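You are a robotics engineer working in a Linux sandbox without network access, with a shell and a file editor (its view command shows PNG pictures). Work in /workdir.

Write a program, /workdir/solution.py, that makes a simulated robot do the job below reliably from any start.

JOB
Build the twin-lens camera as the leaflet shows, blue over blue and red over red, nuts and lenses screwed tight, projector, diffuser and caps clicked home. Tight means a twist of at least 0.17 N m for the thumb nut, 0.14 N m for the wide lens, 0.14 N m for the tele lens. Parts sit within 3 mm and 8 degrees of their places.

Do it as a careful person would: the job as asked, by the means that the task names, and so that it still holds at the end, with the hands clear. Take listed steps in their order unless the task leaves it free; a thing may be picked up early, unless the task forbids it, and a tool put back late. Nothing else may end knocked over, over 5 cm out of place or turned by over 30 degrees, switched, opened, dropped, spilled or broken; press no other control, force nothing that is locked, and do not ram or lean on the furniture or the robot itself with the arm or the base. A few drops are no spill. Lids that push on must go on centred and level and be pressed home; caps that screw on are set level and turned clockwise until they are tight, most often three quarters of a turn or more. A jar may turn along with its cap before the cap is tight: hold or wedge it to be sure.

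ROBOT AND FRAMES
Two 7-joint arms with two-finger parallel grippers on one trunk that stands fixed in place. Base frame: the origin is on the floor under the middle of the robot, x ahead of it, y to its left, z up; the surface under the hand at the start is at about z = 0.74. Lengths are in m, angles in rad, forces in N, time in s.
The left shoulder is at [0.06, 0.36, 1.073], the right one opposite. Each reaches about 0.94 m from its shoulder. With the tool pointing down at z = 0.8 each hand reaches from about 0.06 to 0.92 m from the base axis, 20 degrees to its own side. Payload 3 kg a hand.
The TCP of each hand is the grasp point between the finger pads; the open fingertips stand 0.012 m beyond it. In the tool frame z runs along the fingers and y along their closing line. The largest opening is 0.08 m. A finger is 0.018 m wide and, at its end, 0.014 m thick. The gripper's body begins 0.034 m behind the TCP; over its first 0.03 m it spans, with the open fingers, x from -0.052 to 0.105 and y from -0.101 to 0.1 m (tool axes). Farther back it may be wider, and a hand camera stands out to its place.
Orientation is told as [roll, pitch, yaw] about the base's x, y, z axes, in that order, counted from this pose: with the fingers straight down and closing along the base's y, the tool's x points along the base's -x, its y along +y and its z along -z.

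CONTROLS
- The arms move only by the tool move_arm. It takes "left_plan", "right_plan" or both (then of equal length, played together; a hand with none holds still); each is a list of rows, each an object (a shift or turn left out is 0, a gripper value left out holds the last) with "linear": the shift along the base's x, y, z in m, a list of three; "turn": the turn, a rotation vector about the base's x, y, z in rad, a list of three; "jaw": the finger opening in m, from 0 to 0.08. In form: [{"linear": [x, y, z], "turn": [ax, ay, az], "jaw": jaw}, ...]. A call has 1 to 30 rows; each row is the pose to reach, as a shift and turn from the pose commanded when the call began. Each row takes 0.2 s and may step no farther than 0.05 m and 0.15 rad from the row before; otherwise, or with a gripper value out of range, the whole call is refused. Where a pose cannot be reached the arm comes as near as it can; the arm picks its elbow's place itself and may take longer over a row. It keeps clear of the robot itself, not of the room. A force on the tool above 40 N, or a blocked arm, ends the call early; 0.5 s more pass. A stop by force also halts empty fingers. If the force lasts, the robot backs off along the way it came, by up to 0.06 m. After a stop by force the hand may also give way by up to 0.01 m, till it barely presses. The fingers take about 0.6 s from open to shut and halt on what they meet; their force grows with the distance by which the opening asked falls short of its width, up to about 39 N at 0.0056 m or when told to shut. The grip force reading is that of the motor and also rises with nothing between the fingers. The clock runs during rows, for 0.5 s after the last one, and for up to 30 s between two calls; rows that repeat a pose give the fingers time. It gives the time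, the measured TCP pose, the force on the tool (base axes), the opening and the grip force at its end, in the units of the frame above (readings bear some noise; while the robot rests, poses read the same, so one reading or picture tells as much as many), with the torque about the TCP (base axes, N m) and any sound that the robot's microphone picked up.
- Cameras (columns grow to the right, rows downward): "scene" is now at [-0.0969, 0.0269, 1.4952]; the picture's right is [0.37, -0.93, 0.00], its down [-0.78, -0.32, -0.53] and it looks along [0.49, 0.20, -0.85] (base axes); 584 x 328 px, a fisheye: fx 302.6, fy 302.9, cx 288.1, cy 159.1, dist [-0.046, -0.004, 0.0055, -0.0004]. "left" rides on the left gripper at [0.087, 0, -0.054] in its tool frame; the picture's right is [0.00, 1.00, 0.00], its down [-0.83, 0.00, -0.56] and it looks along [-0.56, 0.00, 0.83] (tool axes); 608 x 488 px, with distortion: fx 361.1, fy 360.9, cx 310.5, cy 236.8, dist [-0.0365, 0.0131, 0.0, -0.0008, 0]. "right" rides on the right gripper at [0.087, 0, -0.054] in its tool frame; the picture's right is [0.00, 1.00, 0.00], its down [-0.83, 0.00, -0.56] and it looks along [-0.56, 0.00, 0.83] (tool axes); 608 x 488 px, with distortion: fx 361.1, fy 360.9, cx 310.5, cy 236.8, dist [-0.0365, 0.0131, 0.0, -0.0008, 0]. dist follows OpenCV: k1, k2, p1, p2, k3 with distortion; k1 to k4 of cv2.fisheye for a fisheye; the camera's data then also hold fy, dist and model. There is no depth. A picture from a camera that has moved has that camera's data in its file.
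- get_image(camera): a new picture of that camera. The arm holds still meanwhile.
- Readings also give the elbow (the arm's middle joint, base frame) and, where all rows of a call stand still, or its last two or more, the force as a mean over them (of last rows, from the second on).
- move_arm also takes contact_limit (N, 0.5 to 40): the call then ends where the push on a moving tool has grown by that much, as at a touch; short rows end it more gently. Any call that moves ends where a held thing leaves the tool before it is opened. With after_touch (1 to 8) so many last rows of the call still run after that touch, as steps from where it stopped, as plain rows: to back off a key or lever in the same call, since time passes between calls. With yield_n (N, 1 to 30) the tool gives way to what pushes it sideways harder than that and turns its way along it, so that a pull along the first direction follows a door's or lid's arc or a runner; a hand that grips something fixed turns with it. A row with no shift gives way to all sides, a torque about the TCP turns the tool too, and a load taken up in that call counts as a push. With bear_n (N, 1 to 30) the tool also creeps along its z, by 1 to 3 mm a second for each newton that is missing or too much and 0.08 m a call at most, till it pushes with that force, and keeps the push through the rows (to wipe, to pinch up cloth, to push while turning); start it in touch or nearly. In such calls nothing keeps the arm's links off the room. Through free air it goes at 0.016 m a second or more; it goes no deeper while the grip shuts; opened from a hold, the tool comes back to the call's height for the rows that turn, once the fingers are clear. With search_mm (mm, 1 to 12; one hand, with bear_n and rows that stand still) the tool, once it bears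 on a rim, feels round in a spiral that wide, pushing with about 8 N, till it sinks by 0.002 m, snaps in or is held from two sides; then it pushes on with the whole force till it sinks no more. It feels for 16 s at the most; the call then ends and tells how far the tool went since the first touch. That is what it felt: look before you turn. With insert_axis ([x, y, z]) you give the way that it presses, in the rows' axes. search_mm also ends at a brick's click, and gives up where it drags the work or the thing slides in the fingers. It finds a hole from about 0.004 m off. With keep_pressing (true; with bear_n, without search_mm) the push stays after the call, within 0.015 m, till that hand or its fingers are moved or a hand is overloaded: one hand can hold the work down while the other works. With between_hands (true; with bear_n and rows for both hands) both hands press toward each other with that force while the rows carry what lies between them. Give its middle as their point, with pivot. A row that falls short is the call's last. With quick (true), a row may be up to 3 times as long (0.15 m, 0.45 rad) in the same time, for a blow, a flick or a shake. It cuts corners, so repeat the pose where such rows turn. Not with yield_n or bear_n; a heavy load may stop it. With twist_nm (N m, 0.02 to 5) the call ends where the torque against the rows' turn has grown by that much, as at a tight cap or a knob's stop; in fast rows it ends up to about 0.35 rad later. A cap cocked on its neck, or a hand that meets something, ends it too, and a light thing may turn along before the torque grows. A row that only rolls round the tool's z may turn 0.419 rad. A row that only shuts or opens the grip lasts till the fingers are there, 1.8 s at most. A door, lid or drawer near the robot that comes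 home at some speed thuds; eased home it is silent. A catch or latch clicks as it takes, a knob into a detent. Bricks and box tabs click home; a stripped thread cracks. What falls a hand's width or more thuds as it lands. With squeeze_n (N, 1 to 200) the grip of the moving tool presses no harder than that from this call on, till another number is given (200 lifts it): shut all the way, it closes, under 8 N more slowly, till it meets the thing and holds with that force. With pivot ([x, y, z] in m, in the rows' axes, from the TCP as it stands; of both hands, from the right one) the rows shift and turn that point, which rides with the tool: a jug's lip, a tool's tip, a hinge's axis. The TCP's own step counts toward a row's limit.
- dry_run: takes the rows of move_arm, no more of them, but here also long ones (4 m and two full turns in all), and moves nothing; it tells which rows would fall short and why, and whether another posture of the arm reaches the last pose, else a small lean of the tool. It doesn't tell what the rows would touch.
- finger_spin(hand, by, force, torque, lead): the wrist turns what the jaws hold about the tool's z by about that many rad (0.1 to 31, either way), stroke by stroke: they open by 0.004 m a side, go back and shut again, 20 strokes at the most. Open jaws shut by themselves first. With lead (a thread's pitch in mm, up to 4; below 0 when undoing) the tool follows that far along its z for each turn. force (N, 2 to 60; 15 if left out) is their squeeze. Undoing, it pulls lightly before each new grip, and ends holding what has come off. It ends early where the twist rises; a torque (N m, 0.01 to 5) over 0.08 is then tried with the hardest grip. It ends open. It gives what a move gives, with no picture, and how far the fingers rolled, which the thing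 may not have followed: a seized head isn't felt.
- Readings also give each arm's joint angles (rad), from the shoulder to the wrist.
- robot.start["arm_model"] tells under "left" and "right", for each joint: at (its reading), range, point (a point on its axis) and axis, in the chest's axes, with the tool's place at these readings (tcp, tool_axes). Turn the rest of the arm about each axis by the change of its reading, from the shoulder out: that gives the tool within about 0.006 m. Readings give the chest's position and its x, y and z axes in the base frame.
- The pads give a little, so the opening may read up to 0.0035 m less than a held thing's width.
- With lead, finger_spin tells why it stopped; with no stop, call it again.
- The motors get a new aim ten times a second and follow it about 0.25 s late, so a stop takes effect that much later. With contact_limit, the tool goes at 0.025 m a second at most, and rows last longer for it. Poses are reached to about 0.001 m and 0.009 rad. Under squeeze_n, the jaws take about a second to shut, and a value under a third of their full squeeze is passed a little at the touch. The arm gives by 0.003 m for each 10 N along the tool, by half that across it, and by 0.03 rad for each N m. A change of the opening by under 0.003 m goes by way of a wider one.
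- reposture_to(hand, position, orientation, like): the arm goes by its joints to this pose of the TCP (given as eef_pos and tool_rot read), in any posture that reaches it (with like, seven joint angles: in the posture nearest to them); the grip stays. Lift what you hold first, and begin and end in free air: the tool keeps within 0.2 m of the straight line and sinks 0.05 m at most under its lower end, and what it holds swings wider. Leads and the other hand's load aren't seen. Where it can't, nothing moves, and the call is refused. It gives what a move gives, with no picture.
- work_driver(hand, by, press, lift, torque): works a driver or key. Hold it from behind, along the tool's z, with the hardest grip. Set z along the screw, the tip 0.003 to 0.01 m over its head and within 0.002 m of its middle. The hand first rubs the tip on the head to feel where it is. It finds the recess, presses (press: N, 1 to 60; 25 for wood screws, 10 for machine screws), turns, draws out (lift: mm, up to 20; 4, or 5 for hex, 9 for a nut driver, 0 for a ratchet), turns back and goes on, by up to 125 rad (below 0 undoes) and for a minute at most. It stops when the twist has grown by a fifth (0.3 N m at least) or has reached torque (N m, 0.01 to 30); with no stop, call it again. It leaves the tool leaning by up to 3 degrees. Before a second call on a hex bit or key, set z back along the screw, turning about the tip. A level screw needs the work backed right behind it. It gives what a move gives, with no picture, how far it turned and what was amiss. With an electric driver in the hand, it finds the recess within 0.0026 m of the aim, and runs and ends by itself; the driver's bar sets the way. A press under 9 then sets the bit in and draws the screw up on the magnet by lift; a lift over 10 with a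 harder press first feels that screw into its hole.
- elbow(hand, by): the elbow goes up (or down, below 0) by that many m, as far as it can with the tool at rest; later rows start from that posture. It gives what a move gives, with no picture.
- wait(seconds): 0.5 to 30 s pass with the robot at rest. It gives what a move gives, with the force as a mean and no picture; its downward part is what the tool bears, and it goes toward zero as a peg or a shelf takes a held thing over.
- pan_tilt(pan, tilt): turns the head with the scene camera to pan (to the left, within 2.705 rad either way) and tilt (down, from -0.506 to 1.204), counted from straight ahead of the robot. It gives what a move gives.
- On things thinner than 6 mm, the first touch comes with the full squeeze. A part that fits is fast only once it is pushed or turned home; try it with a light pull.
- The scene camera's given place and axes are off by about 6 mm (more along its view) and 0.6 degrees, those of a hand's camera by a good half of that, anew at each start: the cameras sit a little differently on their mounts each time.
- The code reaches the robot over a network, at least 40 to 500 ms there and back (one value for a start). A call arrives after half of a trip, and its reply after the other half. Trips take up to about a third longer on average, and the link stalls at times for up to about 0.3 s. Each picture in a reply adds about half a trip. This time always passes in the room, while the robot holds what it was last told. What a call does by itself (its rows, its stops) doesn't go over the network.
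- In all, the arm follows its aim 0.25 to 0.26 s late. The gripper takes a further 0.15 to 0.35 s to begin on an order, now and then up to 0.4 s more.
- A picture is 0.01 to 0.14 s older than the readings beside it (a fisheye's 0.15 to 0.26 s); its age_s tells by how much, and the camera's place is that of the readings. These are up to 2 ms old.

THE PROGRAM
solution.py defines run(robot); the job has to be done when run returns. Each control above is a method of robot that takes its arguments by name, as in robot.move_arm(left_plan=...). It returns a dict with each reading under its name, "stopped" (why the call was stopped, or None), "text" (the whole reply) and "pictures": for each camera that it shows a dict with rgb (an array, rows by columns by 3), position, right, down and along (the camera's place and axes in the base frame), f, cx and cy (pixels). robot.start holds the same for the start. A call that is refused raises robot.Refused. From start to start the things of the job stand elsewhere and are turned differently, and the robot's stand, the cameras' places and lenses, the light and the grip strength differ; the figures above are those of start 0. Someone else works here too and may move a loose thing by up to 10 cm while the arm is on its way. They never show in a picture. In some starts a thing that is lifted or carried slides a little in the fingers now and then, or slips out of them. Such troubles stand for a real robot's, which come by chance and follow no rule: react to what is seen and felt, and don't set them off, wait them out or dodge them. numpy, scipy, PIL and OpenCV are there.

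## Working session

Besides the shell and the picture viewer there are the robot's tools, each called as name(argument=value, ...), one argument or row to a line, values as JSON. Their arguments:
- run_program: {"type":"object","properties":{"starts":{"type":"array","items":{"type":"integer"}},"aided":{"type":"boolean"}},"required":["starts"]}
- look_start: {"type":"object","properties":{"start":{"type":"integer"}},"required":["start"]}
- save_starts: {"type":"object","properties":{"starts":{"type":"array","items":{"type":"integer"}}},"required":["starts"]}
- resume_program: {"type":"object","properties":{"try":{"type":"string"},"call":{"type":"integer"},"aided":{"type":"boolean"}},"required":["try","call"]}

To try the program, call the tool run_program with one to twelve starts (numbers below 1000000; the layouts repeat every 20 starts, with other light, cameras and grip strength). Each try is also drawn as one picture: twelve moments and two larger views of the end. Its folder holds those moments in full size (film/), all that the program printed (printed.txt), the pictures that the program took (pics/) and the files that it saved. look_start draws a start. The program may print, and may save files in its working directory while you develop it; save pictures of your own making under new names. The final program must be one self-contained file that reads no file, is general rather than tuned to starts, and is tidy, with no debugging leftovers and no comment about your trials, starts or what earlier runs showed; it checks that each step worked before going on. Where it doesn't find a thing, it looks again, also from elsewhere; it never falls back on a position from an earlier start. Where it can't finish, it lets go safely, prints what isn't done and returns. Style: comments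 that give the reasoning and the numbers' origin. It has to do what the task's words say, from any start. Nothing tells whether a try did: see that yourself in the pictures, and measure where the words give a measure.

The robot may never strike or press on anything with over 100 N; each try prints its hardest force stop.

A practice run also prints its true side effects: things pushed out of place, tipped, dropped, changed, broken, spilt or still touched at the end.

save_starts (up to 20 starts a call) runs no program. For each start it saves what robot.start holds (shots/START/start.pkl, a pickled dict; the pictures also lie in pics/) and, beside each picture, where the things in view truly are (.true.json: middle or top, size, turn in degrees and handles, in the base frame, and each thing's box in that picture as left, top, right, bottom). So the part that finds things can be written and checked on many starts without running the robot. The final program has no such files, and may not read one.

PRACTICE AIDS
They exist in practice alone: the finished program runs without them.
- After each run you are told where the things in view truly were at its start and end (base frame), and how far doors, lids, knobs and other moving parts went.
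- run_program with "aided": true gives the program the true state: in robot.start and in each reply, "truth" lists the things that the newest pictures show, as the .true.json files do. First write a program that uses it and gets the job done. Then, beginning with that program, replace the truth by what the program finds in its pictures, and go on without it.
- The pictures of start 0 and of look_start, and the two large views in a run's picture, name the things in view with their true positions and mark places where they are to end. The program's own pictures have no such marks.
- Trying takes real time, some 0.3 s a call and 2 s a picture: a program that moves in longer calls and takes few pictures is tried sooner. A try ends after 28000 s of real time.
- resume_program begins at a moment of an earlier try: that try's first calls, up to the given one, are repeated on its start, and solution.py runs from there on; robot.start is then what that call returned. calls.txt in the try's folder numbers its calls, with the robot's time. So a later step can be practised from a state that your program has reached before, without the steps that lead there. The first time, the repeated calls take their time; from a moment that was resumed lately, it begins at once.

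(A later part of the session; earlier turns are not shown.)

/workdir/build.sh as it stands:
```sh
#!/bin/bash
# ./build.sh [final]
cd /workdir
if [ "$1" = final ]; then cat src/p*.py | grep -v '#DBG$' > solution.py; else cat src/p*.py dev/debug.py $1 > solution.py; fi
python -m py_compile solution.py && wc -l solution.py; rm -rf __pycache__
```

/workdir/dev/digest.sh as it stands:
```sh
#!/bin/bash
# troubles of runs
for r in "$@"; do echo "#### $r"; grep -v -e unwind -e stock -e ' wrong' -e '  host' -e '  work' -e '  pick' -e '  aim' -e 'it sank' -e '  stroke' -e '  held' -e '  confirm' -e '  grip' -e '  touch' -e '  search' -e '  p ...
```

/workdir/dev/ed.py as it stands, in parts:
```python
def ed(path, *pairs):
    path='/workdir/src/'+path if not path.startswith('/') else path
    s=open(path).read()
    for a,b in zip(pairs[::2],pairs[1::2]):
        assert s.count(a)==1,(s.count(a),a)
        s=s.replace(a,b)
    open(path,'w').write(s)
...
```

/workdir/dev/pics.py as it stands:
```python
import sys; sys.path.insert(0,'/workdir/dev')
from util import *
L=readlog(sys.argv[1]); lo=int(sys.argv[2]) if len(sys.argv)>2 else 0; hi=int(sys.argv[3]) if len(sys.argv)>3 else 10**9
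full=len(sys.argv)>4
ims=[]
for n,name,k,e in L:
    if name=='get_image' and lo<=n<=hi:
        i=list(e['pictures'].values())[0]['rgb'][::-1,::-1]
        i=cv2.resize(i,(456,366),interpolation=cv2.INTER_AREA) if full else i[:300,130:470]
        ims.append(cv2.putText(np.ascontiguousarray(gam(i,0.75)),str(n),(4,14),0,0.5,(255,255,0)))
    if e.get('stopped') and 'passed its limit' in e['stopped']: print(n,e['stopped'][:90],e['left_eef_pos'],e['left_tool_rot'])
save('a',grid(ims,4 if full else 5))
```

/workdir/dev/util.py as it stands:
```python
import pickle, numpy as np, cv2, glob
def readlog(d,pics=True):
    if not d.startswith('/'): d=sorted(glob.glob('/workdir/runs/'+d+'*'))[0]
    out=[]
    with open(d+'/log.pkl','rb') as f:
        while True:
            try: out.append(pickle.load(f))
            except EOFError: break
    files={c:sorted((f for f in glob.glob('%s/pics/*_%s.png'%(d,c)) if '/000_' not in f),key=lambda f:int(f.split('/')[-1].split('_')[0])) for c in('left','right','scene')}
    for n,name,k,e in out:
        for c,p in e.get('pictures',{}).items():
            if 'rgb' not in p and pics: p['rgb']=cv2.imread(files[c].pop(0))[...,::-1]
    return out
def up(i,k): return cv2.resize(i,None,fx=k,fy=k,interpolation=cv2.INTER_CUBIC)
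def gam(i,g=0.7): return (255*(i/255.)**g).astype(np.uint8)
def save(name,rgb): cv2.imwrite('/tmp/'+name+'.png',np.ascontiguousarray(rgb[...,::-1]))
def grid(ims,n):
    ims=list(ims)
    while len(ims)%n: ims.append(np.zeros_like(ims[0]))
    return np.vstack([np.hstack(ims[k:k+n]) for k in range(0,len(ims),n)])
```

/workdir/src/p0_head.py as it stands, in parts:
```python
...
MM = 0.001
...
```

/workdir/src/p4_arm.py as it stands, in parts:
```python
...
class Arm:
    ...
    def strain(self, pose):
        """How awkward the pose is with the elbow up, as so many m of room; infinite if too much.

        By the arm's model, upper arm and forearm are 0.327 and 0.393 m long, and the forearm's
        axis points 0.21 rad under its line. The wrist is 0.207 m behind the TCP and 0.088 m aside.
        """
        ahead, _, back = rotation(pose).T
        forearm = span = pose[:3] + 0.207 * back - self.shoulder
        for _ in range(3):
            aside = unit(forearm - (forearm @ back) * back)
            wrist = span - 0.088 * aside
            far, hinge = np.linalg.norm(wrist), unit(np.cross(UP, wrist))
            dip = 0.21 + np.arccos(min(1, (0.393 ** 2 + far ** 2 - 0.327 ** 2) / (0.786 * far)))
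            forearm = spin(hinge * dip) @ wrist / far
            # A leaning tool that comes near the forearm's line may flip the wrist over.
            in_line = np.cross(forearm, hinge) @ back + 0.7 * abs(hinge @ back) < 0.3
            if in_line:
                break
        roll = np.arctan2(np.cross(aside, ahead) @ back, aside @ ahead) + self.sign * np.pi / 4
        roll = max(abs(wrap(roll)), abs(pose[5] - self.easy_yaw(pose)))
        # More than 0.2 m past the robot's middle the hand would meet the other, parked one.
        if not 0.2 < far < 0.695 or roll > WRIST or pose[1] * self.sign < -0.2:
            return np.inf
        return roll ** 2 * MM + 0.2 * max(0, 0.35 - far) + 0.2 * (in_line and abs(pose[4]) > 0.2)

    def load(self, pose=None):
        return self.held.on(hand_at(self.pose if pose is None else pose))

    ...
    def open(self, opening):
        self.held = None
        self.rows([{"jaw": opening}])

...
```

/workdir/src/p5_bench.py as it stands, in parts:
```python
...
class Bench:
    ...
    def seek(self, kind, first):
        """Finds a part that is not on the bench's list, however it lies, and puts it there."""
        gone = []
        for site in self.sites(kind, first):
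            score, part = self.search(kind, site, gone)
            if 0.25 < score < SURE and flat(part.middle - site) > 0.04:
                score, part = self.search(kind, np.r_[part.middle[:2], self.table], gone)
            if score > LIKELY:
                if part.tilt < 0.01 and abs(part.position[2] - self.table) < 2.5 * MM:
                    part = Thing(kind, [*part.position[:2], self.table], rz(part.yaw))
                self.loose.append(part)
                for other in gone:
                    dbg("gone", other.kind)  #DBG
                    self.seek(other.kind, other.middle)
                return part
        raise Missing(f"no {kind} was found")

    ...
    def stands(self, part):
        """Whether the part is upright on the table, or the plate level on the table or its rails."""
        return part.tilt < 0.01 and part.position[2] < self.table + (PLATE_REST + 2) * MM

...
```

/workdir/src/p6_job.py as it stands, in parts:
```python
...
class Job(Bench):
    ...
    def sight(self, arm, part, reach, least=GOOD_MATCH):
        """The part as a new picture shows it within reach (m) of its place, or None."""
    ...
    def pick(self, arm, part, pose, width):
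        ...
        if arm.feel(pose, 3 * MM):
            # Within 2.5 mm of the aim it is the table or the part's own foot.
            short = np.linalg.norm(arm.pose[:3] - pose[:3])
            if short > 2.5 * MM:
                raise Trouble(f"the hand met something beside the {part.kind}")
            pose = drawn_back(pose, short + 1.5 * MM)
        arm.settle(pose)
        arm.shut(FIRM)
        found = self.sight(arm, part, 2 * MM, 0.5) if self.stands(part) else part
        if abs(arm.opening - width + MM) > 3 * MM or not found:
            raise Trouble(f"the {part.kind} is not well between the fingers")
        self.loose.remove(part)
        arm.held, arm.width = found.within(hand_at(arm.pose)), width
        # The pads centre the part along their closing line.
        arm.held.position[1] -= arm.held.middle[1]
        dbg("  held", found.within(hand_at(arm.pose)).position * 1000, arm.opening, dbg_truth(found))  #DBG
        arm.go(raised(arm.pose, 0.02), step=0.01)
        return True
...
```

```bash
cd /workdir; dev/digest.sh runs/032_*; grep -h tighten runs/032_*/printed.txt | cut -c1-170
```

```text
#### runs/032_start121
[73 109s] calibrate left base [  4.  -41.1 -83.1  -4.    0.3   3. ] [570.2  47.1 740. ] 0.8195488721804511
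[99 146s] calibrate right base [ -2.  -44.  -92.5  -3.9  -0.2  -2.5] [570.2  47.2 740. ] 0.8244300782579108
[333 470s]   shift right spacer 0 [ 0.  0. 30.] 15.4 [0. 0. 1.]
[710 1045s]   shift right tele 0 [-0.  -8.6 52.5] 31.0 [-8.6  0.   1. ]
[810 1197s]   shift right blue cap 0 [ 0.   0.  52.5] 45.6 [0. 0. 1.]
The camera is built.
[889 1322s] real time 1515 cpu 104
#### runs/032_start122
[71 107s] calibrate left base [ -2.4 -45.  -90.7  -4.2  -4.9   1.2] [484.  245.6 740. ] 0.8204405286343612
[97 143s] calibrate right nut [  3.3 -44.3 -90.3  -3.8   5.9   6.6] [498.1  53.4 740. ] 0.8635578583765112
[128 207s]   shift right board 0 [ 0.   8.6 54. ] 26.6 [8.6 0.  1. ]
[358 500s]   shift right spacer 0 [ 0.   0.  67.5] 15.4 [0. 0. 1.]
diffuser: the diffuser is not well between the fingers
[927 1315s]   shift right red cap 0 [ 0.   0.  67.5] 36.6 [0. 0. 1.]
The camera is built.
[979 1394s] real time 1569 cpu 104
#### runs/032_start125
[73 108s] calibrate left base [ -0.5 -41.6 -90.4   0.4  -4.    6. ] [533.1 239.7 740. ] 0.8605734767025089
[99 144s] calibrate right red cap [ -4.2 -45.1 -92.3  -4.   -2.7   2.2] [467.4 137.5 740. ] 0.9529616724738676
board: the board left the fingers
[163 254s] seek board [492. 242.] 0.84 [488.3 237.6 771.7] 16 T[-0.3  0.4  0.3]tilt15yaw-0
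[163 254s]   shift left board 16 [   0.    -0.  -132.1] 26.6 [-15.5   0.4   1. ]
[341 496s]   STOP stopped in row 7 (left hand): the held thing left the tool; the commanded pose is now the measured one [613.9  81.6 826.1   0.1  -0.1 -38.5]
projector: the projector left the fingers
[353 517s] seek projector [676.  90.] 0.94 [677.5  89.  754. ] 180 T[-0.5  0.  -1. ]tilt180
[353 517s]   shift right projector 180 [  0.  -22.9  75. ] 21.4 [50.4 32.3  0. ]
[385 581s] seek projector [592. -70.] 0.95 [591.8 -66.8 751.8] 89 T[-0.8  0.8 -0.8]tilt90
[385 581s]   shift left projector 89 [  0.   -0.  -89.3] 21.4 [1.1 0.2 0. ]
[416 643s] seek projector [600. -70.] 0.93 [598.9 -68.3 752.3] 90 T[ 0.1  0.3 -1.3]tilt90
[416 643s]   shift right projector 90 [  0.  -22.9 148. ] 21.4 [56.7 38.7  1. ]
[451 706s] seek projector [576. -58.] 0.93 [574.7 -60.6 754.2] 0 T[ 0.3  0.6 -1.2]
[1135 1612s]   shift right red cap 0 [ 0.  -8.6 90. ] 36.6 [-8.6  0.   1. ]
The camera is built.
[1184 1693s] real time 1963 cpu 167
#### runs/032_start143
[75 129s] calibrate left base [ -0.4 -40.5 -93.3  -6.9  10.3   4.1] [594.7  88.8 740. ] 0.8015980958857531
[101 171s] calibrate right base [  -2.1  -41.  -101.5    3.     3.3   -0.8] [594.9  88.7 740. ] 0.8632936840341766
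[266 435s]   shift right projector 0 [ 0.  0. 45.] 21.4 [0. 0. 1.]
[303 509s] seek projector [436. -98.] 0.96 [435.9 -99.1 753.8] 0 T[ 0.1  0.1 -0.8]
[355 605s]   shift right spacer 0 [ 0.  0. 60.] 15.4 [0. 0. 1.]
[568 931s]   shift right nut 0 [ 0.  0. 45.] 23.6 [0. 0. 1.]
[814 1285s]   shift right wide 0 [ 0.  0. 45.] 39.8 [0. 0. 1.]
The camera is built.
[1032 1667s] real time 1854 cpu 118
#### runs/032_start150
[73 116s] calibrate left base [  1.1 -43.3 -95.3  -1.3   1.4  -2.6] [664.9 170.3 740. ] 0.821422421215774
[99 154s] calibrate right projector [ -0.7 -38.8 -92.7  -4.   -0.7  -2.4] [599.   21.4 740. ] 0.8992673992673993
[117 212s] seek board [764. 326.] 0.85 [765.5 326.8 747.6] 1 T[ 0.5  0.2 -0.6]yaw0
[117 212s]   shift left board 1 [  0.   -0.  -31.1] 26.6 [1.1 0.8 1. ]
[574 842s]   shift right nut 0 [ 0.  0. 75.] 23.6 [0. 0. 1.]
[790 1121s]   shift right diffuser 0 [ 0.  0. 90.] 23.0 [0. 0. 1.]
[917 1310s]   shift right tele 0 [ 0.   0.  67.5] 31.0 [0. 0. 1.]
The camera is built.
[1075 1552s] real time 1846 cpu 134
#### runs/032_start151
[71 109s] calibrate left base [  3.3 -44.5 -99.4  -0.8   5.1   4.4] [457.  175.8 740. ] 0.8355555555555556
[97 144s] calibrate right base [  1.5 -41.2 -84.6  -6.4   6.9   1.7] [457.  175.8 740. ] 0.8034053010356328
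[259 385s]   shift right projector 0 [ 0.  25.8 22.5] 21.4 [25.8  0.   1. ]
[275 414s]   STOP stopped in row 16 (right hand): the held thing left the tool; the commanded pose is now the measured one [ 372.2 -138.3  793.1   -0.1    0.4   91.5]
projector: the projector left the fingers
[288 436s] seek projector [ 364. -178.] 0.99 [ 364.6 -178.1  753.7] 0 T[ 0.4  0.1 -0.7]
[596 918s]   shift right diffuser 0 [ 0.   0.  52.5] 23.0 [0. 0. 1.]
[630 981s] seek diffuser [ 688. -150.] 1.04 [ 689.1 -149.2  748.4] 4 T[-0.1  0.2  0.6]
[630 981s]   shift right diffuser 4 [  0.  -0. 124.] 23.0 [-3.4  0.3  1. ]
The camera is built.
[860 1356s] real time 1555 cpu 127
#### runs/032_start152
[74 111s] calibrate left base [ -0.2 -39.3 -98.1   0.7   1.   11.4] [409.6  69.6 740. ] 0.8126994792541575
[100 148s] calibrate right base [ -1.8 -41.4 -90.8   1.3   6.   -5.9] [409.6  69.7 740. ] 0.834642979159549
[196 304s] seek filter [660. 222.] 0.78 [665.2 222.7 746.8] 0 T[-0.2  0.3  0.2]
[281 425s]   shift right projector 0 [ 0.  0. 15.] 21.4 [0. 0. 1.]
[319 493s] seek projector [636. -82.] 0.95 [636.7 -81.  753.8] 0 T[ 0.3 -0.  -0.8]
[443 674s]   shift right nut 0 [ 0.   0.  52.5] 23.6 [0. 0. 1.]
[610 907s]   shift right nut 0 [ 0.  25.8 15. ] 23.6 [25.8  0.   1. ]
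[856 1276s]   shift right tele 0 [ 0.   0.  52.5] 31.0 [0. 0. 1.]
The camera is built.
[1018 1523s] real time 1709 cpu 121
#### runs/032_start153
[123 190s] calibrate left base [ -2.7 -43.1 -92.3   0.9  -1.8  -2.8] [475.5 178.2 740. ] 0.8409785932721713
[149 224s] calibrate right base [  1.8 -43.4 -93.2  -4.9  -5.1   0. ] [475.4 178.3 740. ] 0.8311511647678966
[179 292s]   shift left board 0 [-0.  25.8 -1.3] 26.6 [25.8  0.   1. ]
[278 424s] seek filter [416. 358.] 0.9 [416.8 353.2 747.1] 0 T[ 0.2 -0.2 -0.1]
[426 618s]   shift right spacer 0 [ 0.  0. 90.] 15.4 [0. 0. 1.]
[849 1152s]   shift right diffuser 0 [  0.   0. 105.] 23.0 [0. 0. 1.]
wide: the left arm fell short of its aim
[1002 1382s]   shift right tele 0 [ 0.   0.  52.5] 31.0 [0. 0. 1.]
The camera is built.
[1165 1615s] real time 1935 cpu 169
[506 734s]   tighten -0.007 0.297 [0.08, 0.21, 0.22, 0.23, 0.17, 0.18, 0.29, 0.29, 0.32] 
[602 894s]   tighten 0.01 0.27 [0.12, -0.01, 0.17, 0.19, 0.13, 0.26, 0.24, 0.31] 
[706 1041s]   tighten 0.0 0.217 [0.07, 0.2, 0.17, 0.2, 0.21, 0.2, 0.24] 
[806 1193s]   tighten 0.013 0.283 [0.18, 0.22, 0.23, 0.18, 0.45] 
[592 823s]   tighten -0.007 0.263 [0.19, 0.18, 0.15, 0.3, 0.21, 0.18, 0.11, 0.08, -0.01, 0.09, 0.17, 0.31, 0.2, 0.29] 
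[694 974s]   tighten 0.007 0.257 [0.0, 0.2, 0.01, 0.12, 0.16, 0.03, 0.01, 0.06, 0.17, 0.25, 0.18, 0.23, 0.21, 0.26, 0.29] 
[820 1151s]   tighten 0.02 0.28 [0.18, 0.17, 0.19, 0.24, 0.14, 0.46] 
[888 1261s]   tighten -0.007 0.34 [0.25, 0.28, 0.5] 
[682 1036s]   tighten -0.003 0.203 [0.1, 0.15, 0.11, 0.08, 0.14, 0.09, 0.18, 0.22, 0.17, 0.21, 0.15, 0.11, 0.1, 0.11, 0.04, 0.01, 0.04, 0.13, 0.24, 0.09, 0.13, 0.15, 0.15
[719 1069s]   tighten 0.013 0.207 [0.15, 0.12, 0.11, 0.11, 0.06, 0.03, 0.02, 0.15, 0.23, 0.22, 0.12, 0.13, 0.07, 0.12, 0.01, 0.02, -0.04, 0.03, 0.18, 0.29, 0.16, 0.17, 0.
[754 1101s]   tighten 0.023 0.207 [0.14, 0.14, 0.1, 0.08, 0.07, -0.01, -0.04, 0.05, 0.13, 0.17, 0.2, 0.21, 0.15, 0.05, 0.06, -0.0, -0.05, -0.01, 0.05, 0.19, 0.2, 0.24, 0.
[790 1133s]   tighten 0.01 0.187 [0.13, 0.07, 0.09, 0.16, 0.1, 0.05, -0.02, -0.01, 0.08, 0.1, 0.24, 0.17, 0.15, 0.15, 0.12, 0.13, 0.05, 0.07, -0.03, 0.1, 0.15, 0.19, 0.17
[904 1288s]   tighten -0.003 0.227 [0.03, 0.02, 0.13, 0.11, 0.14, 0.22, 0.18, 0.21, 0.22, 0.22, 0.19, 0.11, 0.19, 0.04, 0.09, 0.05, -0.1, 0.07, 0.18, 0.28, 0.16, 0.23, 0.
[939 1319s]   tighten -0.01 0.247 [0.22, 0.15, 0.09, 0.07, 0.04, 0.02, 0.05, 0.13, 0.15, 0.28, 0.23, 0.23, 0.22, 0.14, 0.14, 0.12, 0.01, 0.04, 0.12, 0.24, 0.22, 0.19, 0.2
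[1031 1457s]   tighten 0.0 0.223 [0.22, 0.23, 0.22] 
[1103 1568s]   tighten -0.013 0.23 [0.12, 0.22, 0.25, 0.21] 
[564 927s]   tighten -0.033 0.27 [0.18, 0.16, 0.22, 0.29, 0.18, 0.33] 
[702 1149s]   tighten 0.02 0.237 [0.08, 0.09, 0.1, 0.14, 0.02, 0.14, 0.22, 0.29, 0.2, 0.14, 0.18, 0.18, 0.15, 0.11, 0.05, -0.06, -0.01, 0.1, 0.19, 0.22, 0.2, 0.19, 0.09, 
[740 1192s]   tighten -0.007 0.217 [0.21, 0.23, 0.16, 0.05, 0.09, 0.02, -0.05, 0.13, 0.22, 0.21, 0.22, 0.23, 0.19, 0.12, 0.14, 0.09, 0.08, -0.08, 0.13, 0.21, 0.26, 0.18, 
[778 1232s]   tighten -0.007 0.227 [0.27, 0.18, 0.23, 0.18, 0.16, 0.01, 0.01, 0.04, 0.11, 0.21, 0.27, 0.21, 0.21, 0.11, 0.13, 0.09, 0.03, 0.03, -0.06, 0.09, 0.25, 0.16, 0
[899 1439s]   tighten 0.0 0.277 [0.13, 0.17, 0.15, 0.19, 0.19, 0.23, 0.41] 
[970 1562s]   tighten -0.003 0.217 [0.14, 0.13, 0.22, 0.19, 0.23] 
[535 805s]   tighten 0.013 0.247 [0.15, 0.14, 0.18, 0.1, 0.11, 0.09, -0.11, -0.02, -0.0, 0.16, 0.28, 0.24, 0.23, 0.23, 0.17, 0.2, 0.17, 0.12, 0.09, 0.1, 0.03, 0.08, 0.21,
[570 838s]   tighten 0.007 0.237 [-0.02, 0.09, 0.1, 0.23, 0.23, 0.24, 0.14, 0.22, 0.12, 0.1, 0.01, 0.02, 0.15, 0.17, 0.27, 0.21, 0.18, 0.21, 0.03, 0.08, 0.05, 0.04, 0.03,
[712 1047s]   tighten 0.003 0.223 [0.14, 0.1, -0.0, 0.01, -0.02, 0.1, 0.16, 0.2, 0.23, 0.23, 0.22, 0.18, 0.06, 0.14, 0.22, 0.07, 0.14, 0.1, 0.08, -0.07, 0.1, 0.17, 0.19, 
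[748 1081s]   tighten 0.013 0.21 [0.16, 0.23, 0.15, 0.21, 0.21, -0.02, 0.12, 0.08, 0.02, 0.01, 0.15, 0.22, 0.1, 0.17, 0.21, 0.12, 0.14, 0.12, 0.1, 0.03, -0.06, 0.16, 0.24
[786 1117s]   tighten 0.0 0.227 [0.12, 0.17, 0.27, 0.18, 0.16, 0.11, 0.12, 0.11, 0.06, 0.09, 0.04, 0.11, 0.12, 0.28, 0.15, 0.17, 0.01, 0.16, 0.1, 0.06, -0.01, -0.08, 0.17
[913 1307s]   tighten 0.0 0.217 [0.14, 0.2, 0.2, 0.23, 0.18, 0.24] 
[1010 1457s]   tighten 0.003 0.217 [0.22, 0.21, 0.21, 0.24] 
[505 772s]   tighten 0.007 0.273 [0.14, 0.05, 0.06, -0.01, 0.07, 0.1, 0.17, 0.13, 0.11, 0.21, 0.22, 0.28, 0.31] 
[592 915s]   tighten 0.003 0.29 [0.05, 0.07, 0.15, 0.15, 0.18, 0.18, 0.18, 0.23, 0.32, 0.33] 
[730 1150s]   tighten -0.017 0.217 [0.19, 0.18, 0.24, 0.24] 
[793 1257s]   tighten 0.003 0.303 [0.23, 0.2, 0.49] 
[572 872s]   tighten -0.01 0.25 [0.18, 0.12, 0.19, 0.19, 0.2, 0.18, 0.19, 0.17, 0.15, 0.1, 0.05, -0.01, 0.09, 0.18, 0.24, 0.28, 0.23, 0.23, 0.22, 0.18, 0.12, 0.13, 0.02, 
[606 903s]   tighten 0.007 0.24 [0.13, 0.11, -0.01, 0.05, 0.16, 0.25, 0.23, 0.21, 0.19, 0.21, 0.05, 0.12, 0.11, 0.04, 0.04, 0.11, 0.25, 0.25, 0.21, 0.19, 0.13, 0.15, 0.1,
[741 1110s]   tighten -0.007 0.23 [0.07, 0.1, 0.13, 0.17, 0.21, 0.22, 0.2, 0.2, 0.26, 0.24, 0.15, 0.22, 0.11, 0.17, 0.13, 0.07, -0.0, 0.02, 0.22, 0.22, 0.21, 0.24, 0.2, 0
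[752 1123s]   tighten -0.017 0.257 [0.3, 0.27, 0.21] 
[852 1272s]   tighten 0.003 0.22 [0.14, 0.17, 0.14, 0.24, 0.23, 0.2] 
[949 1425s]   tighten 0.017 0.227 [0.12, 0.12, 0.09, 0.15, 0.2, 0.19, 0.16, 0.32] 
[617 884s]   tighten 0.01 0.187 [0.05, 0.01, 0.05, 0.1, 0.12, 0.14, 0.16, 0.14, 0.13, 0.19, 0.24, 0.11, 0.13, 0.15, 0.07, 0.09, 0.1, 0.06, 0.0, 0.09, 0.17, 0.24, 0.14, 0.
[654 915s]   tighten 0.023 0.197 [0.2, 0.15, 0.14, 0.12, 0.16, 0.07, 0.05, 0.03, 0.03, 0.12, 0.17, 0.25, 0.18, 0.14, 0.12, 0.07, 0.11, 0.07, 0.04, -0.06, 0.12, 0.19, 0.2,
[692 949s]   tighten 0.003 0.227 [0.23, 0.27, 0.19, 0.13, 0.17, 0.08, 0.11, 0.05, 0.02, -0.01, 0.13, 0.2, 0.2, 0.18, 0.11, 0.15, 0.16, 0.12, -0.03, 0.07, 0.06, 0.16, 0.22
[807 1114s]   tighten -0.013 0.247 [0.14, 0.13, 0.14, 0.12, 0.09, 0.05, -0.01, 0.11, 0.15, 0.2, 0.24, 0.24, 0.25, 0.22, 0.13, 0.17, 0.15, 0.18, 0.09, 0.11, 0.02, 0.12, 0.
[845 1148s]   tighten -0.017 0.227 [0.1, 0.22, 0.16, 0.17, 0.21, 0.18, 0.14, 0.13, 0.1, -0.06, -0.0, 0.11, 0.2, 0.24, 0.25, 0.19, 0.11, 0.07, 0.01, 0.07, 0.05, -0.01, 0.1
[998 1378s]   tighten 0.007 0.233 [0.14, 0.17, 0.23, 0.2, 0.26] 
[1097 1527s]   tighten -0.003 0.22 [0.25, 0.2, 0.13, 0.2, 0.32] 
```

```bash
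cd /workdir; grep -B14 -A8 'fell short' runs/032_start153/printed.txt | cut -c1-170; grep -B8 -A8 'not well' runs/032_start122/printed.txt | cut -c1-170; cat dev/tight.py dev/joints.py
```

```text
[879 1195s]   pick diffuser [ 0.4 -0.   0. ] 1.0 T[ 0.  -0.4  0.1]
[889 1204s]   pick diffuser [ 0.9 -0.   0. ] 0.91 T[-0.8 -0.4  0.1]tilt1
[889 1204s]   held [-0.2  0.4 21.1] 0.0225 T[-0.8 -0.4  0.1]tilt1
[895 1214s]   grip [-0.6  0.  -0.1] [ 0.   0.1 -0. ] 0.89 0.86 T[ 0.2 -1.2 -0.2]tilt1 T[ 0.  -0.6 -0.3]tilt1
[895 1214s]   work [0.5 0.2 0. ] -0.0026 0.81 0.97 T[ 0.1 -0.2 -0.1]yaw0
[895 1214s]   host [-0.  -0.1  0. ] -0.0044 0.81
[896 1216s]   aim T[ 0.6 -0.5  0.4]tilt1 T[ 0.1 -0.2 -0.1]yaw0
[897 1218s]   touch -0.5 heard: snap T[ 0.8 -1.3  0.6]tilt1
[901 1221s]   work [ 0.1 -0.4  0. ] -0.0012 0.85 0.98 T[-0.1  0.2 -0.1]yaw0
[901 1221s]   confirm diffuser [-0.1  0.2  0. ] 0.0 0.98 0.99 T[0.5 0.1 0.1] T[0.5 0.3 0.1]
[901 1221s] == wide -50
[903 1227s]   unwind left 1.13 -> 1.044 [ 0.  -0.1 -0.5  1.   3.  -1. ]
[904 1231s]   unwind left 1.04 -> -1.03 [ 0.2 -0.4 -0.1 -3.   2.   3. ]
[907 1233s]   pick wide [0.1 0.4 0. ] 0.95 T[ 0.4  0.6 -0.2]
wide: the left arm fell short of its aim
[912 1244s]   unwind left -1.25 -> 0.993 [ 0.1 -0.5 -0.4  5.   3.   1. ]
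[913 1248s]   unwind left 0.99 -> -1.025 [ 0.1  0.1  0.  -1.  -2.   0. ]
[915 1249s]   pick wide [-0.3  0.1  0. ] 0.95 T[ 0.7  0.6 -0.2]
wide: the left arm fell short of its aim
[920 1257s]   unwind left -0.97 -> -0.969 [ 0.   0.  -0.1  0.   0.   0. ]
[921 1258s]   unwind left -0.97 -> -0.969 [0. 0. 0. 0. 0. 0.]
[923 1259s]   pick wide [ 0.5 -0.2  0. ] 0.96 T[ 0.2  0.7 -0.2]
wide: the left arm fell short of its aim
[928 1272s]   unwind left -1.29 -> 1.014 [ 0.3  0.   0.  -3.   1.   2. ]
[929 1272s]   unwind left 1.01 -> 1.014 [-0.1  0.  -0.1  0.   0.  -1. ]
[931 1273s]   pick wide [-0.4  0.4  0. ] 0.94 T[ 0.6  0.4 -0.2]
[934 1277s]   pick wide [ 0. -0.  0.] 0.94 T[ 0.6  0.4 -0.2]
[941 1284s]   pick wide [-0.2 -0.4  0. ] 0.85 T[-0.2  0.8 -0.2]
[941 1284s]   held [-1.1  0.1 31.9] 0.0396 T[-0.2  0.8 -0.2]
[945 1298s]   unwind left 1.66 -> -0.29 [ 0.4 -0.2  0.   2.  -2.   5. ]
[949 1302s]   grip [-0.4 -0.   0.2] [ 0.  -0.2 -0. ] 0.7 0.85 T[-0.3 -0.8  0. ] T[-0.4 -1.1  0.2]
[694 974s]   tighten 0.007 0.257 [0.0, 0.2, 0.01, 0.12, 0.16, 0.03, 0.01, 0.06, 0.17, 0.25, 0.18, 0.23, 0.21, 0.26, 0.29] 
[694 974s]   stroke 39.0 False 0.3 [ 0.5 -0.5 72.2]
[698 978s]   work [-0.9 -2.   0. ] -0.0095 0.77 0.79 T[ 0.7 -0.1 -0.1]yaw0
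[698 978s]   confirm nut [-0.   0.1  0. ] 0.0 0.97 0.98 T[ 0.2 -0.1 -0. ] T[ 0.2 -0.  -0. ]
[698 978s] == diffuser 0
[702 986s]   pick diffuser [0.6 0.1 0. ] 1.0 T[-0.1 -1.4  0.1]
[705 988s]   pick diffuser [-0.2  0.1  0. ] 0.96 T[ 0.1 -1.5  0.1]
[710 994s]   pick diffuser [ 0.7 -0.   0. ] 0.48 T[-0.7 -1.5  0.1]
diffuser: the diffuser is not well between the fingers
[716 1003s]   pick diffuser [-0.6 -1.   0. ] 1.0 T[ 0.7 -0.4  0.1]
[719 1006s]   pick diffuser [-0.2 -0.2  0. ] 0.99 T[ 0.9 -0.3  0.1]
[723 1010s]   pick diffuser [ 0.  -0.1  0. ] 0.74 T[ 0.9 -0.1  0.1]tilt1
[723 1010s]   held [ 0.5 -0.1 21.3] 0.0221 T[ 0.9 -0.1  0.1]tilt1
[728 1020s]   grip [-0.1  0.   0.4] [-0.   0.8 -0. ] 0.96 0.87 T[ 0.2 -0.7 -0. ] T[ 0.1 -0.6  0.4]
[728 1020s]   work [-0.1  0.6  0. ] 0.0036 0.62 0.85 T[ 0.9 -0.7 -0.1]yaw0
[728 1020s]   host [-0.3 -0.   0. ] -0.0011 0.79
[732 1025s]   aim T[ 0.5 -1.1  0.3] T[ 0.9 -0.7 -0.1]yaw0
import sys; sys.path.insert(0,'/workdir/dev')
from util import *
run,name,lo,hi=sys.argv[1],sys.argv[2],int(sys.argv[3]),int(sys.argv[4]); side=sys.argv[5] if len(sys.argv)>5 else 'left'
L=readlog(run,pics=False); y0=None; out=[]
for n,nm,k,e in L:
    if not lo<=n<=hi or side+'_eef_pos' not in e: continue
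    p=np.array(e[side+'_eef_pos']); T=[t for t in e['truth'] if t['name']==name]; B=[t for t in e['truth'] if t['name']=='camera base']
    if not T: continue
    t=min(T,key=lambda t:np.linalg.norm(p-t['centre']))
    b=B[0]['yaw'] if B else np.nan
    out.append('%d %s h%.1f part%d base%.0f rel%.0f Mz%.2f F%s op%.1f g%.0f %s'%(n,nm[:4],np.degrees(e[side+'_tool_rot'][2]),t['yaw'],b,t['yaw']-b,e[side+'_moment'][2],np.round(e[side+'_ft_force']).astype(int).tolist(),e[side+'_opening']*1000,e[side+'_grasp_force'],'STOP' if e['stopped'] else ''))
print('\n'.join(out))
from vis import *
import sys
np.set_printoptions(precision=2)
h=sys.argv[2]; lo,hi=int(sys.argv[3]),int(sys.argv[4])
for n,name,k,e in readlog(sys.argv[1],False):
    if lo<=n<=hi and (name=='move_arm' and h+'_plan' in k or k.get('hand')==h): print(n,e['time_s'],name[:4],len(k.get(h+'_plan',[])),{a:b for a,b in k.items() if 'plan' not in a} or '',e[h+'_eef_pos'],e[h+'_tool_rot'],'el',e[h+'_elbow'],e[h+'_joint angles'],'F',e[h+'_ft_force'],e[h+'_moment'][2],e[h+'_opening'],(e['stopped'] or '')[:70])
```

```bash
cd /workdir/dev; ./py joints.py 032_start153 left 900 946 | cut -c1-260; ./py pics.py 032_start122 700 724 | head; cat > /tmp/t.py <<'E'
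from util import *
for n,name,k,e in readlog('032_start153',False):
    if n in (908,916,924): print(e['text'][:700]); print()
E
./py /tmp/t.py
```

```text
902 1226.2 move 5  [0.3044, 0.2107, 0.838] [0.002, -0.005, -1.306] el [0.0305, 0.271, 1.3869] [-0.321, -0.284, 1.134, 3.021, 0.841, 0.351, -1.314] F [-0.4, 0.7, 0.6] 0.03 0.0542 
903 1227.1 repo 0 {'hand': 'left', 'position': [0.3044, 0.2107, 0.838], 'orientation': [0.0019999999999997797, -0.004999999999999893, -1.306], 'like': [np.float64(0.813), np.float64(-0.284), 0, np.float64(3.021), 0, np.float64(0.351), np.float64(-1.314)]} [0.3
904 1231.2 repo 0 {'hand': 'left', 'position': [0.3044, 0.2106, 0.8375], 'orientation': [0.0030000000000001137, -0.0019999999999997797, -1.307], 'like': [np.float64(0.793), np.float64(-0.255), 0, np.float64(3.03), 0, np.float64(0.321), np.float64(-1.257)]} [0.
905 1232.0 move 1  [0.3061, 0.212, 0.8273] [-0.002, -0.002, -1.313] el [0.1306, 0.385, 1.3909] [1.407, -0.173, -1.08, 3.03, -0.667, 0.244, -0.328] F [-0.1, 0.5, -0.2] -0.03 0.0542 
908 1234.4 move 1  [0.3065, 0.2116, 0.8114] [-0.002, 0.0, -1.313] el [0.1389, 0.3473, 1.3888] [1.826, -0.068, -1.445, 3.032, -0.508, 0.134, -0.429] F [-1.4, 0.2, -0.2] 0.01 0.0542 
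909 1235.6 move 1  [0.3066, 0.2117, 0.8114] [0.0, 0.0, -1.313] el [0.1389, 0.3473, 1.3888] [1.826, -0.066, -1.445, 3.032, -0.508, 0.134, -0.429] F [-0.7, -0.7, 0.1] 0.05 0.0623 
910 1237.4 move 6  [0.3064, 0.2108, 0.8717] [0.0, -0.002, -1.313] el [0.0978, 0.4969, 1.3665] [1.323, -0.524, -1.054, 3.016, -0.887, 0.593, -0.187] F [0.3, 0.0, 0.4] 0.0 0.0623 
911 1239.5 move 5  [0.3071, 0.211, 0.8269] [0.0, -0.003, -1.833] el [0.138, 0.4018, 1.3864] [1.541, -0.208, -1.25, 3.012, -0.789, 0.274, -0.764] F [0.2, 0.3, -0.5] 0.01 0.0542 
912 1243.9 repo 0 {'hand': 'left', 'position': [0.3071, 0.211, 0.8269], 'orientation': [0.0, -0.0030000000000001137, -1.8330000000000002], 'like': [np.float64(0.2909999999999999), np.float64(-0.208), 0, np.float64(3.012), 0, np.float64(0.274), np.float64(-0.76
913 1248.0 repo 0 {'hand': 'left', 'position': [0.3072, 0.2105, 0.8265], 'orientation': [0.004999999999999893, 0.0, -1.832], 'like': [np.float64(0.735), np.float64(-0.148), 0, np.float64(3.035), 0, np.float64(0.222), np.float64(-1.684)]} [0.3073, 0.2106, 0.826
916 1250.2 move 1  [0.3071, 0.2108, 0.8119] [0.004, -0.002, -1.832] el [0.1412, 0.3472, 1.388] [1.787, -0.065, -1.4, 3.032, -0.492, 0.133, -0.958] F [0.8, 0.0, -0.5] 0.02 0.0542 
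917 1251.4 move 1  [0.3072, 0.2106, 0.8119] [0.004, -0.002, -1.832] el [0.1412, 0.3472, 1.388] [1.787, -0.065, -1.4, 3.032, -0.49, 0.133, -0.958] F [0.5, -0.2, -0.5] 0.01 0.062 
918 1253.2 move 6  [0.3065, 0.2114, 0.8712] [0.004, -0.002, -1.832] el [0.096, 0.4953, 1.368] [1.307, -0.513, -1.037, 3.019, -0.876, 0.579, -0.717] F [-0.5, 0.3, -0.6] 0.01 0.062 
919 1256.4 move 10  [0.3073, 0.2116, 0.8291] [0.0, 0.005, -0.787] el [0.1257, 0.3809, 1.3912] [1.318, -0.166, -0.969, 3.033, -0.593, 0.25, 0.148] F [-0.5, -0.4, 0.1] -0.01 0.0542 
920 1257.2 repo 0 {'hand': 'left', 'position': [0.3073, 0.2116, 0.8291], 'orientation': [0.0, 0.004999999999999893, -0.7869999999999999], 'like': [np.float64(0.3490000000000001), np.float64(-0.166), 0, np.float64(3.033), 0, np.float64(0.25), np.float64(0.148)]
921 1258.0 repo 0 {'hand': 'left', 'position': [0.3073, 0.2116, 0.829], 'orientation': [0.0, 0.004999999999999893, -0.7869999999999999], 'like': [np.float64(0.3490000000000001), np.float64(-0.166), 0, np.float64(3.032), 0, np.float64(0.25), np.float64(0.148)]}
924 1260.3 move 1  [0.307, 0.2128, 0.8118] [0.0, 0.005, -0.787] el [0.1408, 0.3503, 1.3909] [1.747, -0.068, -1.367, 3.032, -0.494, 0.147, 0.086] F [-1.4, -0.6, 0.1] 0.02 0.0542 
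925 1261.3 move 1  [0.3071, 0.2124, 0.812] [0.0, 0.005, -0.787] el [0.1408, 0.3503, 1.3909] [1.747, -0.07, -1.365, 3.032, -0.496, 0.147, 0.086] F [0.0, 0.3, -0.1] -0.01 0.0622 
926 1263.1 move 6  [0.3081, 0.2107, 0.8711] [0.0, 0.005, -0.787] el [0.0966, 0.4895, 1.3722] [1.311, -0.497, -1.028, 3.011, -0.85, 0.581, 0.316] F [-0.4, -0.2, -0.5] 0.02 0.0622 
927 1267.0 move 14  [0.3057, 0.2106, 0.8266] [0.002, -0.007, -2.36] el [0.139, 0.4065, 1.3868] [1.574, -0.222, -1.292, 3.011, -0.826, 0.283, -1.265] F [0.0, -0.1, -0.2] 0.01 0.0546 
928 1271.5 repo 0 {'hand': 'left', 'position': [0.3057, 0.2106, 0.8266], 'orientation': [0.0019999999999997797, -0.007000000000000117, -2.3600000000000003], 'like': [np.float64(0.28200000000000003), np.float64(-0.222), 0, np.float64(3.011), 0, np.float64(0.283
929 1272.3 repo 0 {'hand': 'left', 'position': [0.306, 0.2106, 0.8266], 'orientation': [-0.0009999999999998899, -0.005999999999999783, -2.3579999999999997], 'like': [np.float64(0.742), np.float64(-0.155), 0, np.float64(3.032), 0, np.float64(0.237), np.float64(
932 1275.5 move 1  [0.3075, 0.2122, 0.7964] [0.0, -0.002, -2.351] el [0.0098, 0.1665, 1.3313] [-0.915, -0.55, 1.862, 2.894, 1.447, 0.531, -2.784] F [0.5, 0.3, 0.2] 0.02 0.0546 
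935 1277.8 move 1  [0.3057, 0.2108, 0.7975] [0.0, -0.002, -2.361] el [0.0089, 0.1678, 1.3322] [-0.899, -0.543, 1.852, 2.899, 1.44, 0.527, -2.784] F [-0.9, 1.2, -0.7] 0.02 0.0546 
936 1278.6 move 1  [0.3063, 0.212, 0.7976] [0.004, 0.005, -2.353] el [0.0066, 0.1629, 1.331] [-0.899, -0.546, 1.855, 2.901, 1.45, 0.52, -2.78] F [-0.6, -0.2, 0.7] -0.01 0.0546 
937 1281.0 move 9 {'contact_limit': 3} [0.3064, 0.2121, 0.771] [-0.002, -0.005, -2.356] el [0.0202, 0.1373, 1.31] [-1.061, -0.627, 2.04, 2.845, 1.602, 0.555, -2.894] F [0.7, -0.9, -0.3] 0.01 0.0546 
938 1281.7 move 1  [0.3063, 0.212, 0.772] [0.002, 0.004, -2.354] el [0.0176, 0.1379, 1.3121] [-1.051, -0.625, 2.039, 2.848, 1.606, 0.546, -2.89] F [0.7, -0.4, -0.2] -0.01 0.0546 
939 1283.4 move 1 {'squeeze_n': 28} [0.3068, 0.212, 0.7719] [0.002, 0.004, -2.354] el [0.0171, 0.1366, 1.3067] [-1.052, -0.627, 2.039, 2.847, 1.606, 0.548, -2.892] F [-0.5, 0.4, -0.4] 0.02 0.0396 
942 1285.9 move 3  [0.3057, 0.2113, 0.7924] [0.002, 0.004, -2.356] el [0.0125, 0.1593, 1.3292] [-0.934, -0.555, 1.897, 2.89, 1.477, 0.522, -2.801] F [0.6, -0.5, -0.4] -0.01 0.0396 
943 1292.0 move 24  [0.4216, 0.2206, 0.8632] [-0.005, 0.006, 0.187] el [0.0111, 0.0979, 1.2587] [-1.073, -0.932, 1.614, 2.653, 1.274, 1.004, -0.295] F [0.0, 0.1, 0.0] 0.03 0.0396 
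944 1294.4 move 9  [0.4744, 0.2245, 0.8636] [0.0, 0.007, 1.339] el [0.0535, 0.0688, 1.2197] [-1.264, -1.061, 1.663, 2.498, 1.318, 1.122, 0.801] F [-0.1, 0.1, 0.3] 0.0 0.0396 
945 1298.5 repo 0 {'hand': 'left', 'position': [0.4744, 0.2245, 0.8636], 'orientation': [0.0, 0.007000000000000117, 1.3390000000000004], 'like': [np.float64(0.399), np.float64(-1.061), 0, np.float64(2.498), 0, np.float64(1.122), np.float64(0.801)]} [0.4748, 0.
946 1299.3 move 1  [0.4736, 0.2249, 0.8546] [0.002, 0.007, 1.344] el [0.1646, 0.3148, 1.3785] [0.611, 0.11, -0.283, 2.615, 0.091, 0.424, 1.592] F [-0.9, 0.1, -1.1] -0.02 0.0396 
time_s: 1234.4
left_eef_pos: [0.3065, 0.2116, 0.8114]
left_tool_rot: [-0.002, 0.0, -1.313]
left_ft_force: [-1.4, 0.2, -0.2]
left_moment: [-0.01, 0.0, 0.01]
left_opening: 0.0542
left_grasp_force: 0.1
left_joint angles: [1.826, -0.068, -1.445, 3.032, -0.508, 0.134, -0.429]
left_elbow: [0.1389, 0.3473, 1.3888]
left hand out of reach, approached as far as the arm can: row 1 (row 1: joint 4 at its end (1 is at the shoulder); short by 0.014 m and 0.0 rad)
right_eef_pos: [0.5999, -0.3806, 1.0802]
right_tool_rot: [-0.004, -0.005, 1.566]
right_ft_force: [0.7, 0.1, 0.4]
right_moment: [-0.01, -0.01, -0.02]
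right_opening: 0.0311
right_grasp_force: 0.0
right_joint angles: [0.365, -0.031, -0.401, 2.08, -0

time_s: 1250.2
left_eef_pos: [0.3071, 0.2108, 0.8119]
left_tool_rot: [0.004, -0.002, -1.832]
left_ft_force: [0.8, 0.0, -0.5]
left_moment: [-0.03, -0.02, 0.02]
left_opening: 0.0542
left_grasp_force: 0.1
left_joint angles: [1.787, -0.065, -1.4, 3.032, -0.492, 0.133, -0.958]
left_elbow: [0.1412, 0.3472, 1.388]
left hand out of reach, approached as far as the arm can: row 1 (row 1: joint 4 at its end (1 is at the shoulder); short by 0.015 m and 0.0 rad)
right_eef_pos: [0.5997, -0.3803, 1.0802]
right_tool_rot: [-0.004, -0.005, 1.566]
right_ft_force: [-0.5, 0.2, 0.5]
right_moment: [0.0, -0.01, 0.0]
right_opening: 0.0311
right_grasp_force: 0.1
right_joint angles: [0.365, -0.031, -0.401, 2.08, -0.00

time_s: 1260.3
left_eef_pos: [0.307, 0.2128, 0.8118]
left_tool_rot: [0.0, 0.005, -0.787]
left_ft_force: [-1.4, -0.6, 0.1]
left_moment: [-0.01, 0.0, 0.02]
left_opening: 0.0542
left_grasp_force: 0.0
left_joint angles: [1.747, -0.068, -1.367, 3.032, -0.494, 0.147, 0.086]
left_elbow: [0.1408, 0.3503, 1.3909]
left hand out of reach, approached as far as the arm can: row 1 (row 1: the arm would meet the robot's body; short by 0.014 m and 0.0 rad)
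right_eef_pos: [0.5999, -0.3801, 1.0803]
right_tool_rot: [-0.004, -0.005, 1.566]
right_ft_force: [0.5, -0.1, 1.4]
right_moment: [0.01, -0.02, -0.02]
right_opening: 0.0311
right_grasp_force: 0.0
right_joint angles: [0.365, -0.031, -0.4, 2.08, -0.009, 1.087
```

View /tmp/a.png

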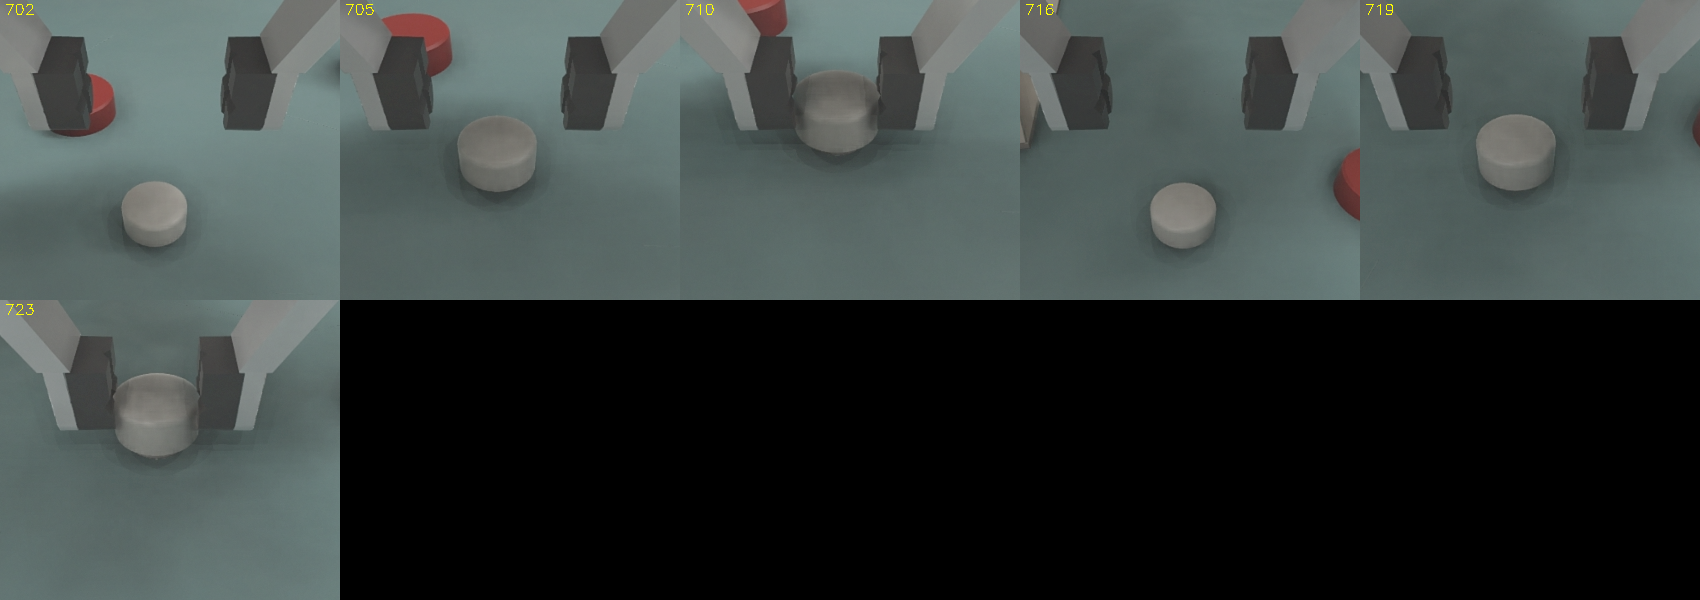

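```bash
cd /workdir/dev; cat > /tmp/e.py <<'E'
from ed import *
ed('p4_arm.py','''        # More than 0.2 m past the robot's middle the hand would meet the other, parked one.
        if not 0.2 < far < 0.695''','''        # The elbow folds to 0.22 m and stretches to 0.71 m. More than 0.2 m past the robot's
        # middle the hand would meet the other, parked one.
        if not 0.235 < far < 0.695''')
ed('p6_job.py','''        found = self.sight(arm, part, 2 * MM, 0.5) if self.stands(part) else part
''','''        # In the hand's shadow a light part matches at only 0.5.
        found = self.sight(arm, part, 2 * MM, 0.3) if self.stands(part) else part
''')
ed('p5_bench.py','''                if part.tilt < 0.01 and abs(part.position[2] - self.table) < 2.5 * MM:
''','''                # Nothing rests on the flat table with a lean of a few degrees.
                if part.tilt < 0.1 and abs(part.position[2] - self.table) < 2.5 * MM:
''')
E
./py /tmp/e.py; cd ..; ./build.sh; cd dev; ls ../shots | head -30; cat > /tmp/t.py <<'E'
from vis import *
import json,glob
class R: pass
for s in sorted(glob.glob('/workdir/shots/*'))[:24]:
    T={}
    for f in glob.glob(s+'/pics/*.true.json'):
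        d=json.load(open(f)); d=d if isinstance(d,list) else d.get('things',d)
        for t in d: T[t['name']]=t
    b=T.get('camera base'); p=T.get('front plate')
    if not b: print(s,'no base'); continue
    c=np.array(b['centre']); a=np.radians(b['yaw'])
    out=[]
    for sg in (1,-1):
        sh=np.array([.06,.36*sg])
        out.append([round(float(np.linalg.norm(c[:2]+k*.098*np.array([np.cos(a),np.sin(a)])-sh)),3) for k in (-1,1)]+[p and round(float(np.linalg.norm(np.array(p['centre'][:2])-sh)),3)])
    print(s[-3:],b['centre'],b['yaw'],out)
E
./py /tmp/t.py
```

```text
1962 solution.py
0
1
10
11
12
13
14
15
16
17
18
19
2
3
4
5
6
7
8
9
s/0 [0.451, 0.345, 0.771] -79.0 [[0.381, 0.425, 0.614], [0.883, 0.734, 1.056]]
s/1 [0.57, 0.047, 0.771] -92.0 [[0.557, 0.652, 0.636], [0.72, 0.593, 0.959]]
/10 [0.665, 0.17, 0.771] -90.0 [[0.612, 0.67, 0.622], [0.872, 0.743, 1.0]]
/11 [0.457, 0.176, 0.771] 80.0 [[0.472, 0.423, 0.506], [0.581, 0.756, 0.938]]
/12 [0.41, 0.07, 0.771] -103.0 [[0.42, 0.506, 0.519], [0.644, 0.468, 0.88]]
/13 [0.476, 0.178, 0.771] -89.0 [[0.423, 0.503, 0.536], [0.759, 0.607, 0.978]]
/14 [0.5, 0.179, 0.771] -172.0 [[0.563, 0.394, 0.529], [0.771, 0.627, 1.011]]
/15 [0.515, 0.12, 0.771] -90.0 [[0.477, 0.567, 0.537], [0.736, 0.594, 0.94]]
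/16 [0.584, 0.017, 0.771] 28.0 [[0.585, 0.679, 0.528], [0.549, 0.743, 0.852]]
/17 [0.516, 0.207, 0.771] -96.0 [[0.47, 0.511, 0.615], [0.812, 0.647, 1.056]]
/18 [0.539, 0.203, 0.771] -94.0 [[0.489, 0.537, 0.563], [0.82, 0.663, 1.041]]
/19 [0.668, 0.202, 0.771] -174.0 [[0.721, 0.538, 0.644], [0.908, 0.752, 0.985]]
s/2 [0.484, 0.246, 0.771] -105.0 [[0.45, 0.45, 0.579], [0.832, 0.648, 1.046]]
s/3 [0.595, 0.089, 0.771] -86.0 [[0.556, 0.655, 0.597], [0.76, 0.646, 0.916]]
s/4 [0.545, 0.241, 0.771] -88.0 [[0.482, 0.534, 0.546], [0.849, 0.701, 1.029]]
s/5 [0.533, 0.24, 0.771] -172.0 [[0.58, 0.399, 0.606], [0.838, 0.697, 1.067]]
s/6 [0.602, 0.13, 0.771] -96.0 [[0.568, 0.624, 0.521], [0.806, 0.661, 0.927]]
s/7 [0.562, 0.229, 0.771] 1.0 [[0.425, 0.614, 0.569], [0.713, 0.842, 0.998]]
s/8 [0.545, 0.045, 0.771] -97.0 [[0.543, 0.627, 0.561], [0.707, 0.564, 0.926]]
s/9 [0.492, -0.064, 0.771] -75.0 [[0.523, 0.692, 0.549], [0.564, 0.5, 0.906]]
```

```bash
cd /workdir; (cat dev/inject.py; echo 'INJ["p"], INJ["max"] = 0.13, 4; DBG["limit"] = 4200') > /tmp/inj.py; ./build.sh /tmp/inj.py
```

```text
1993 solution.py
```

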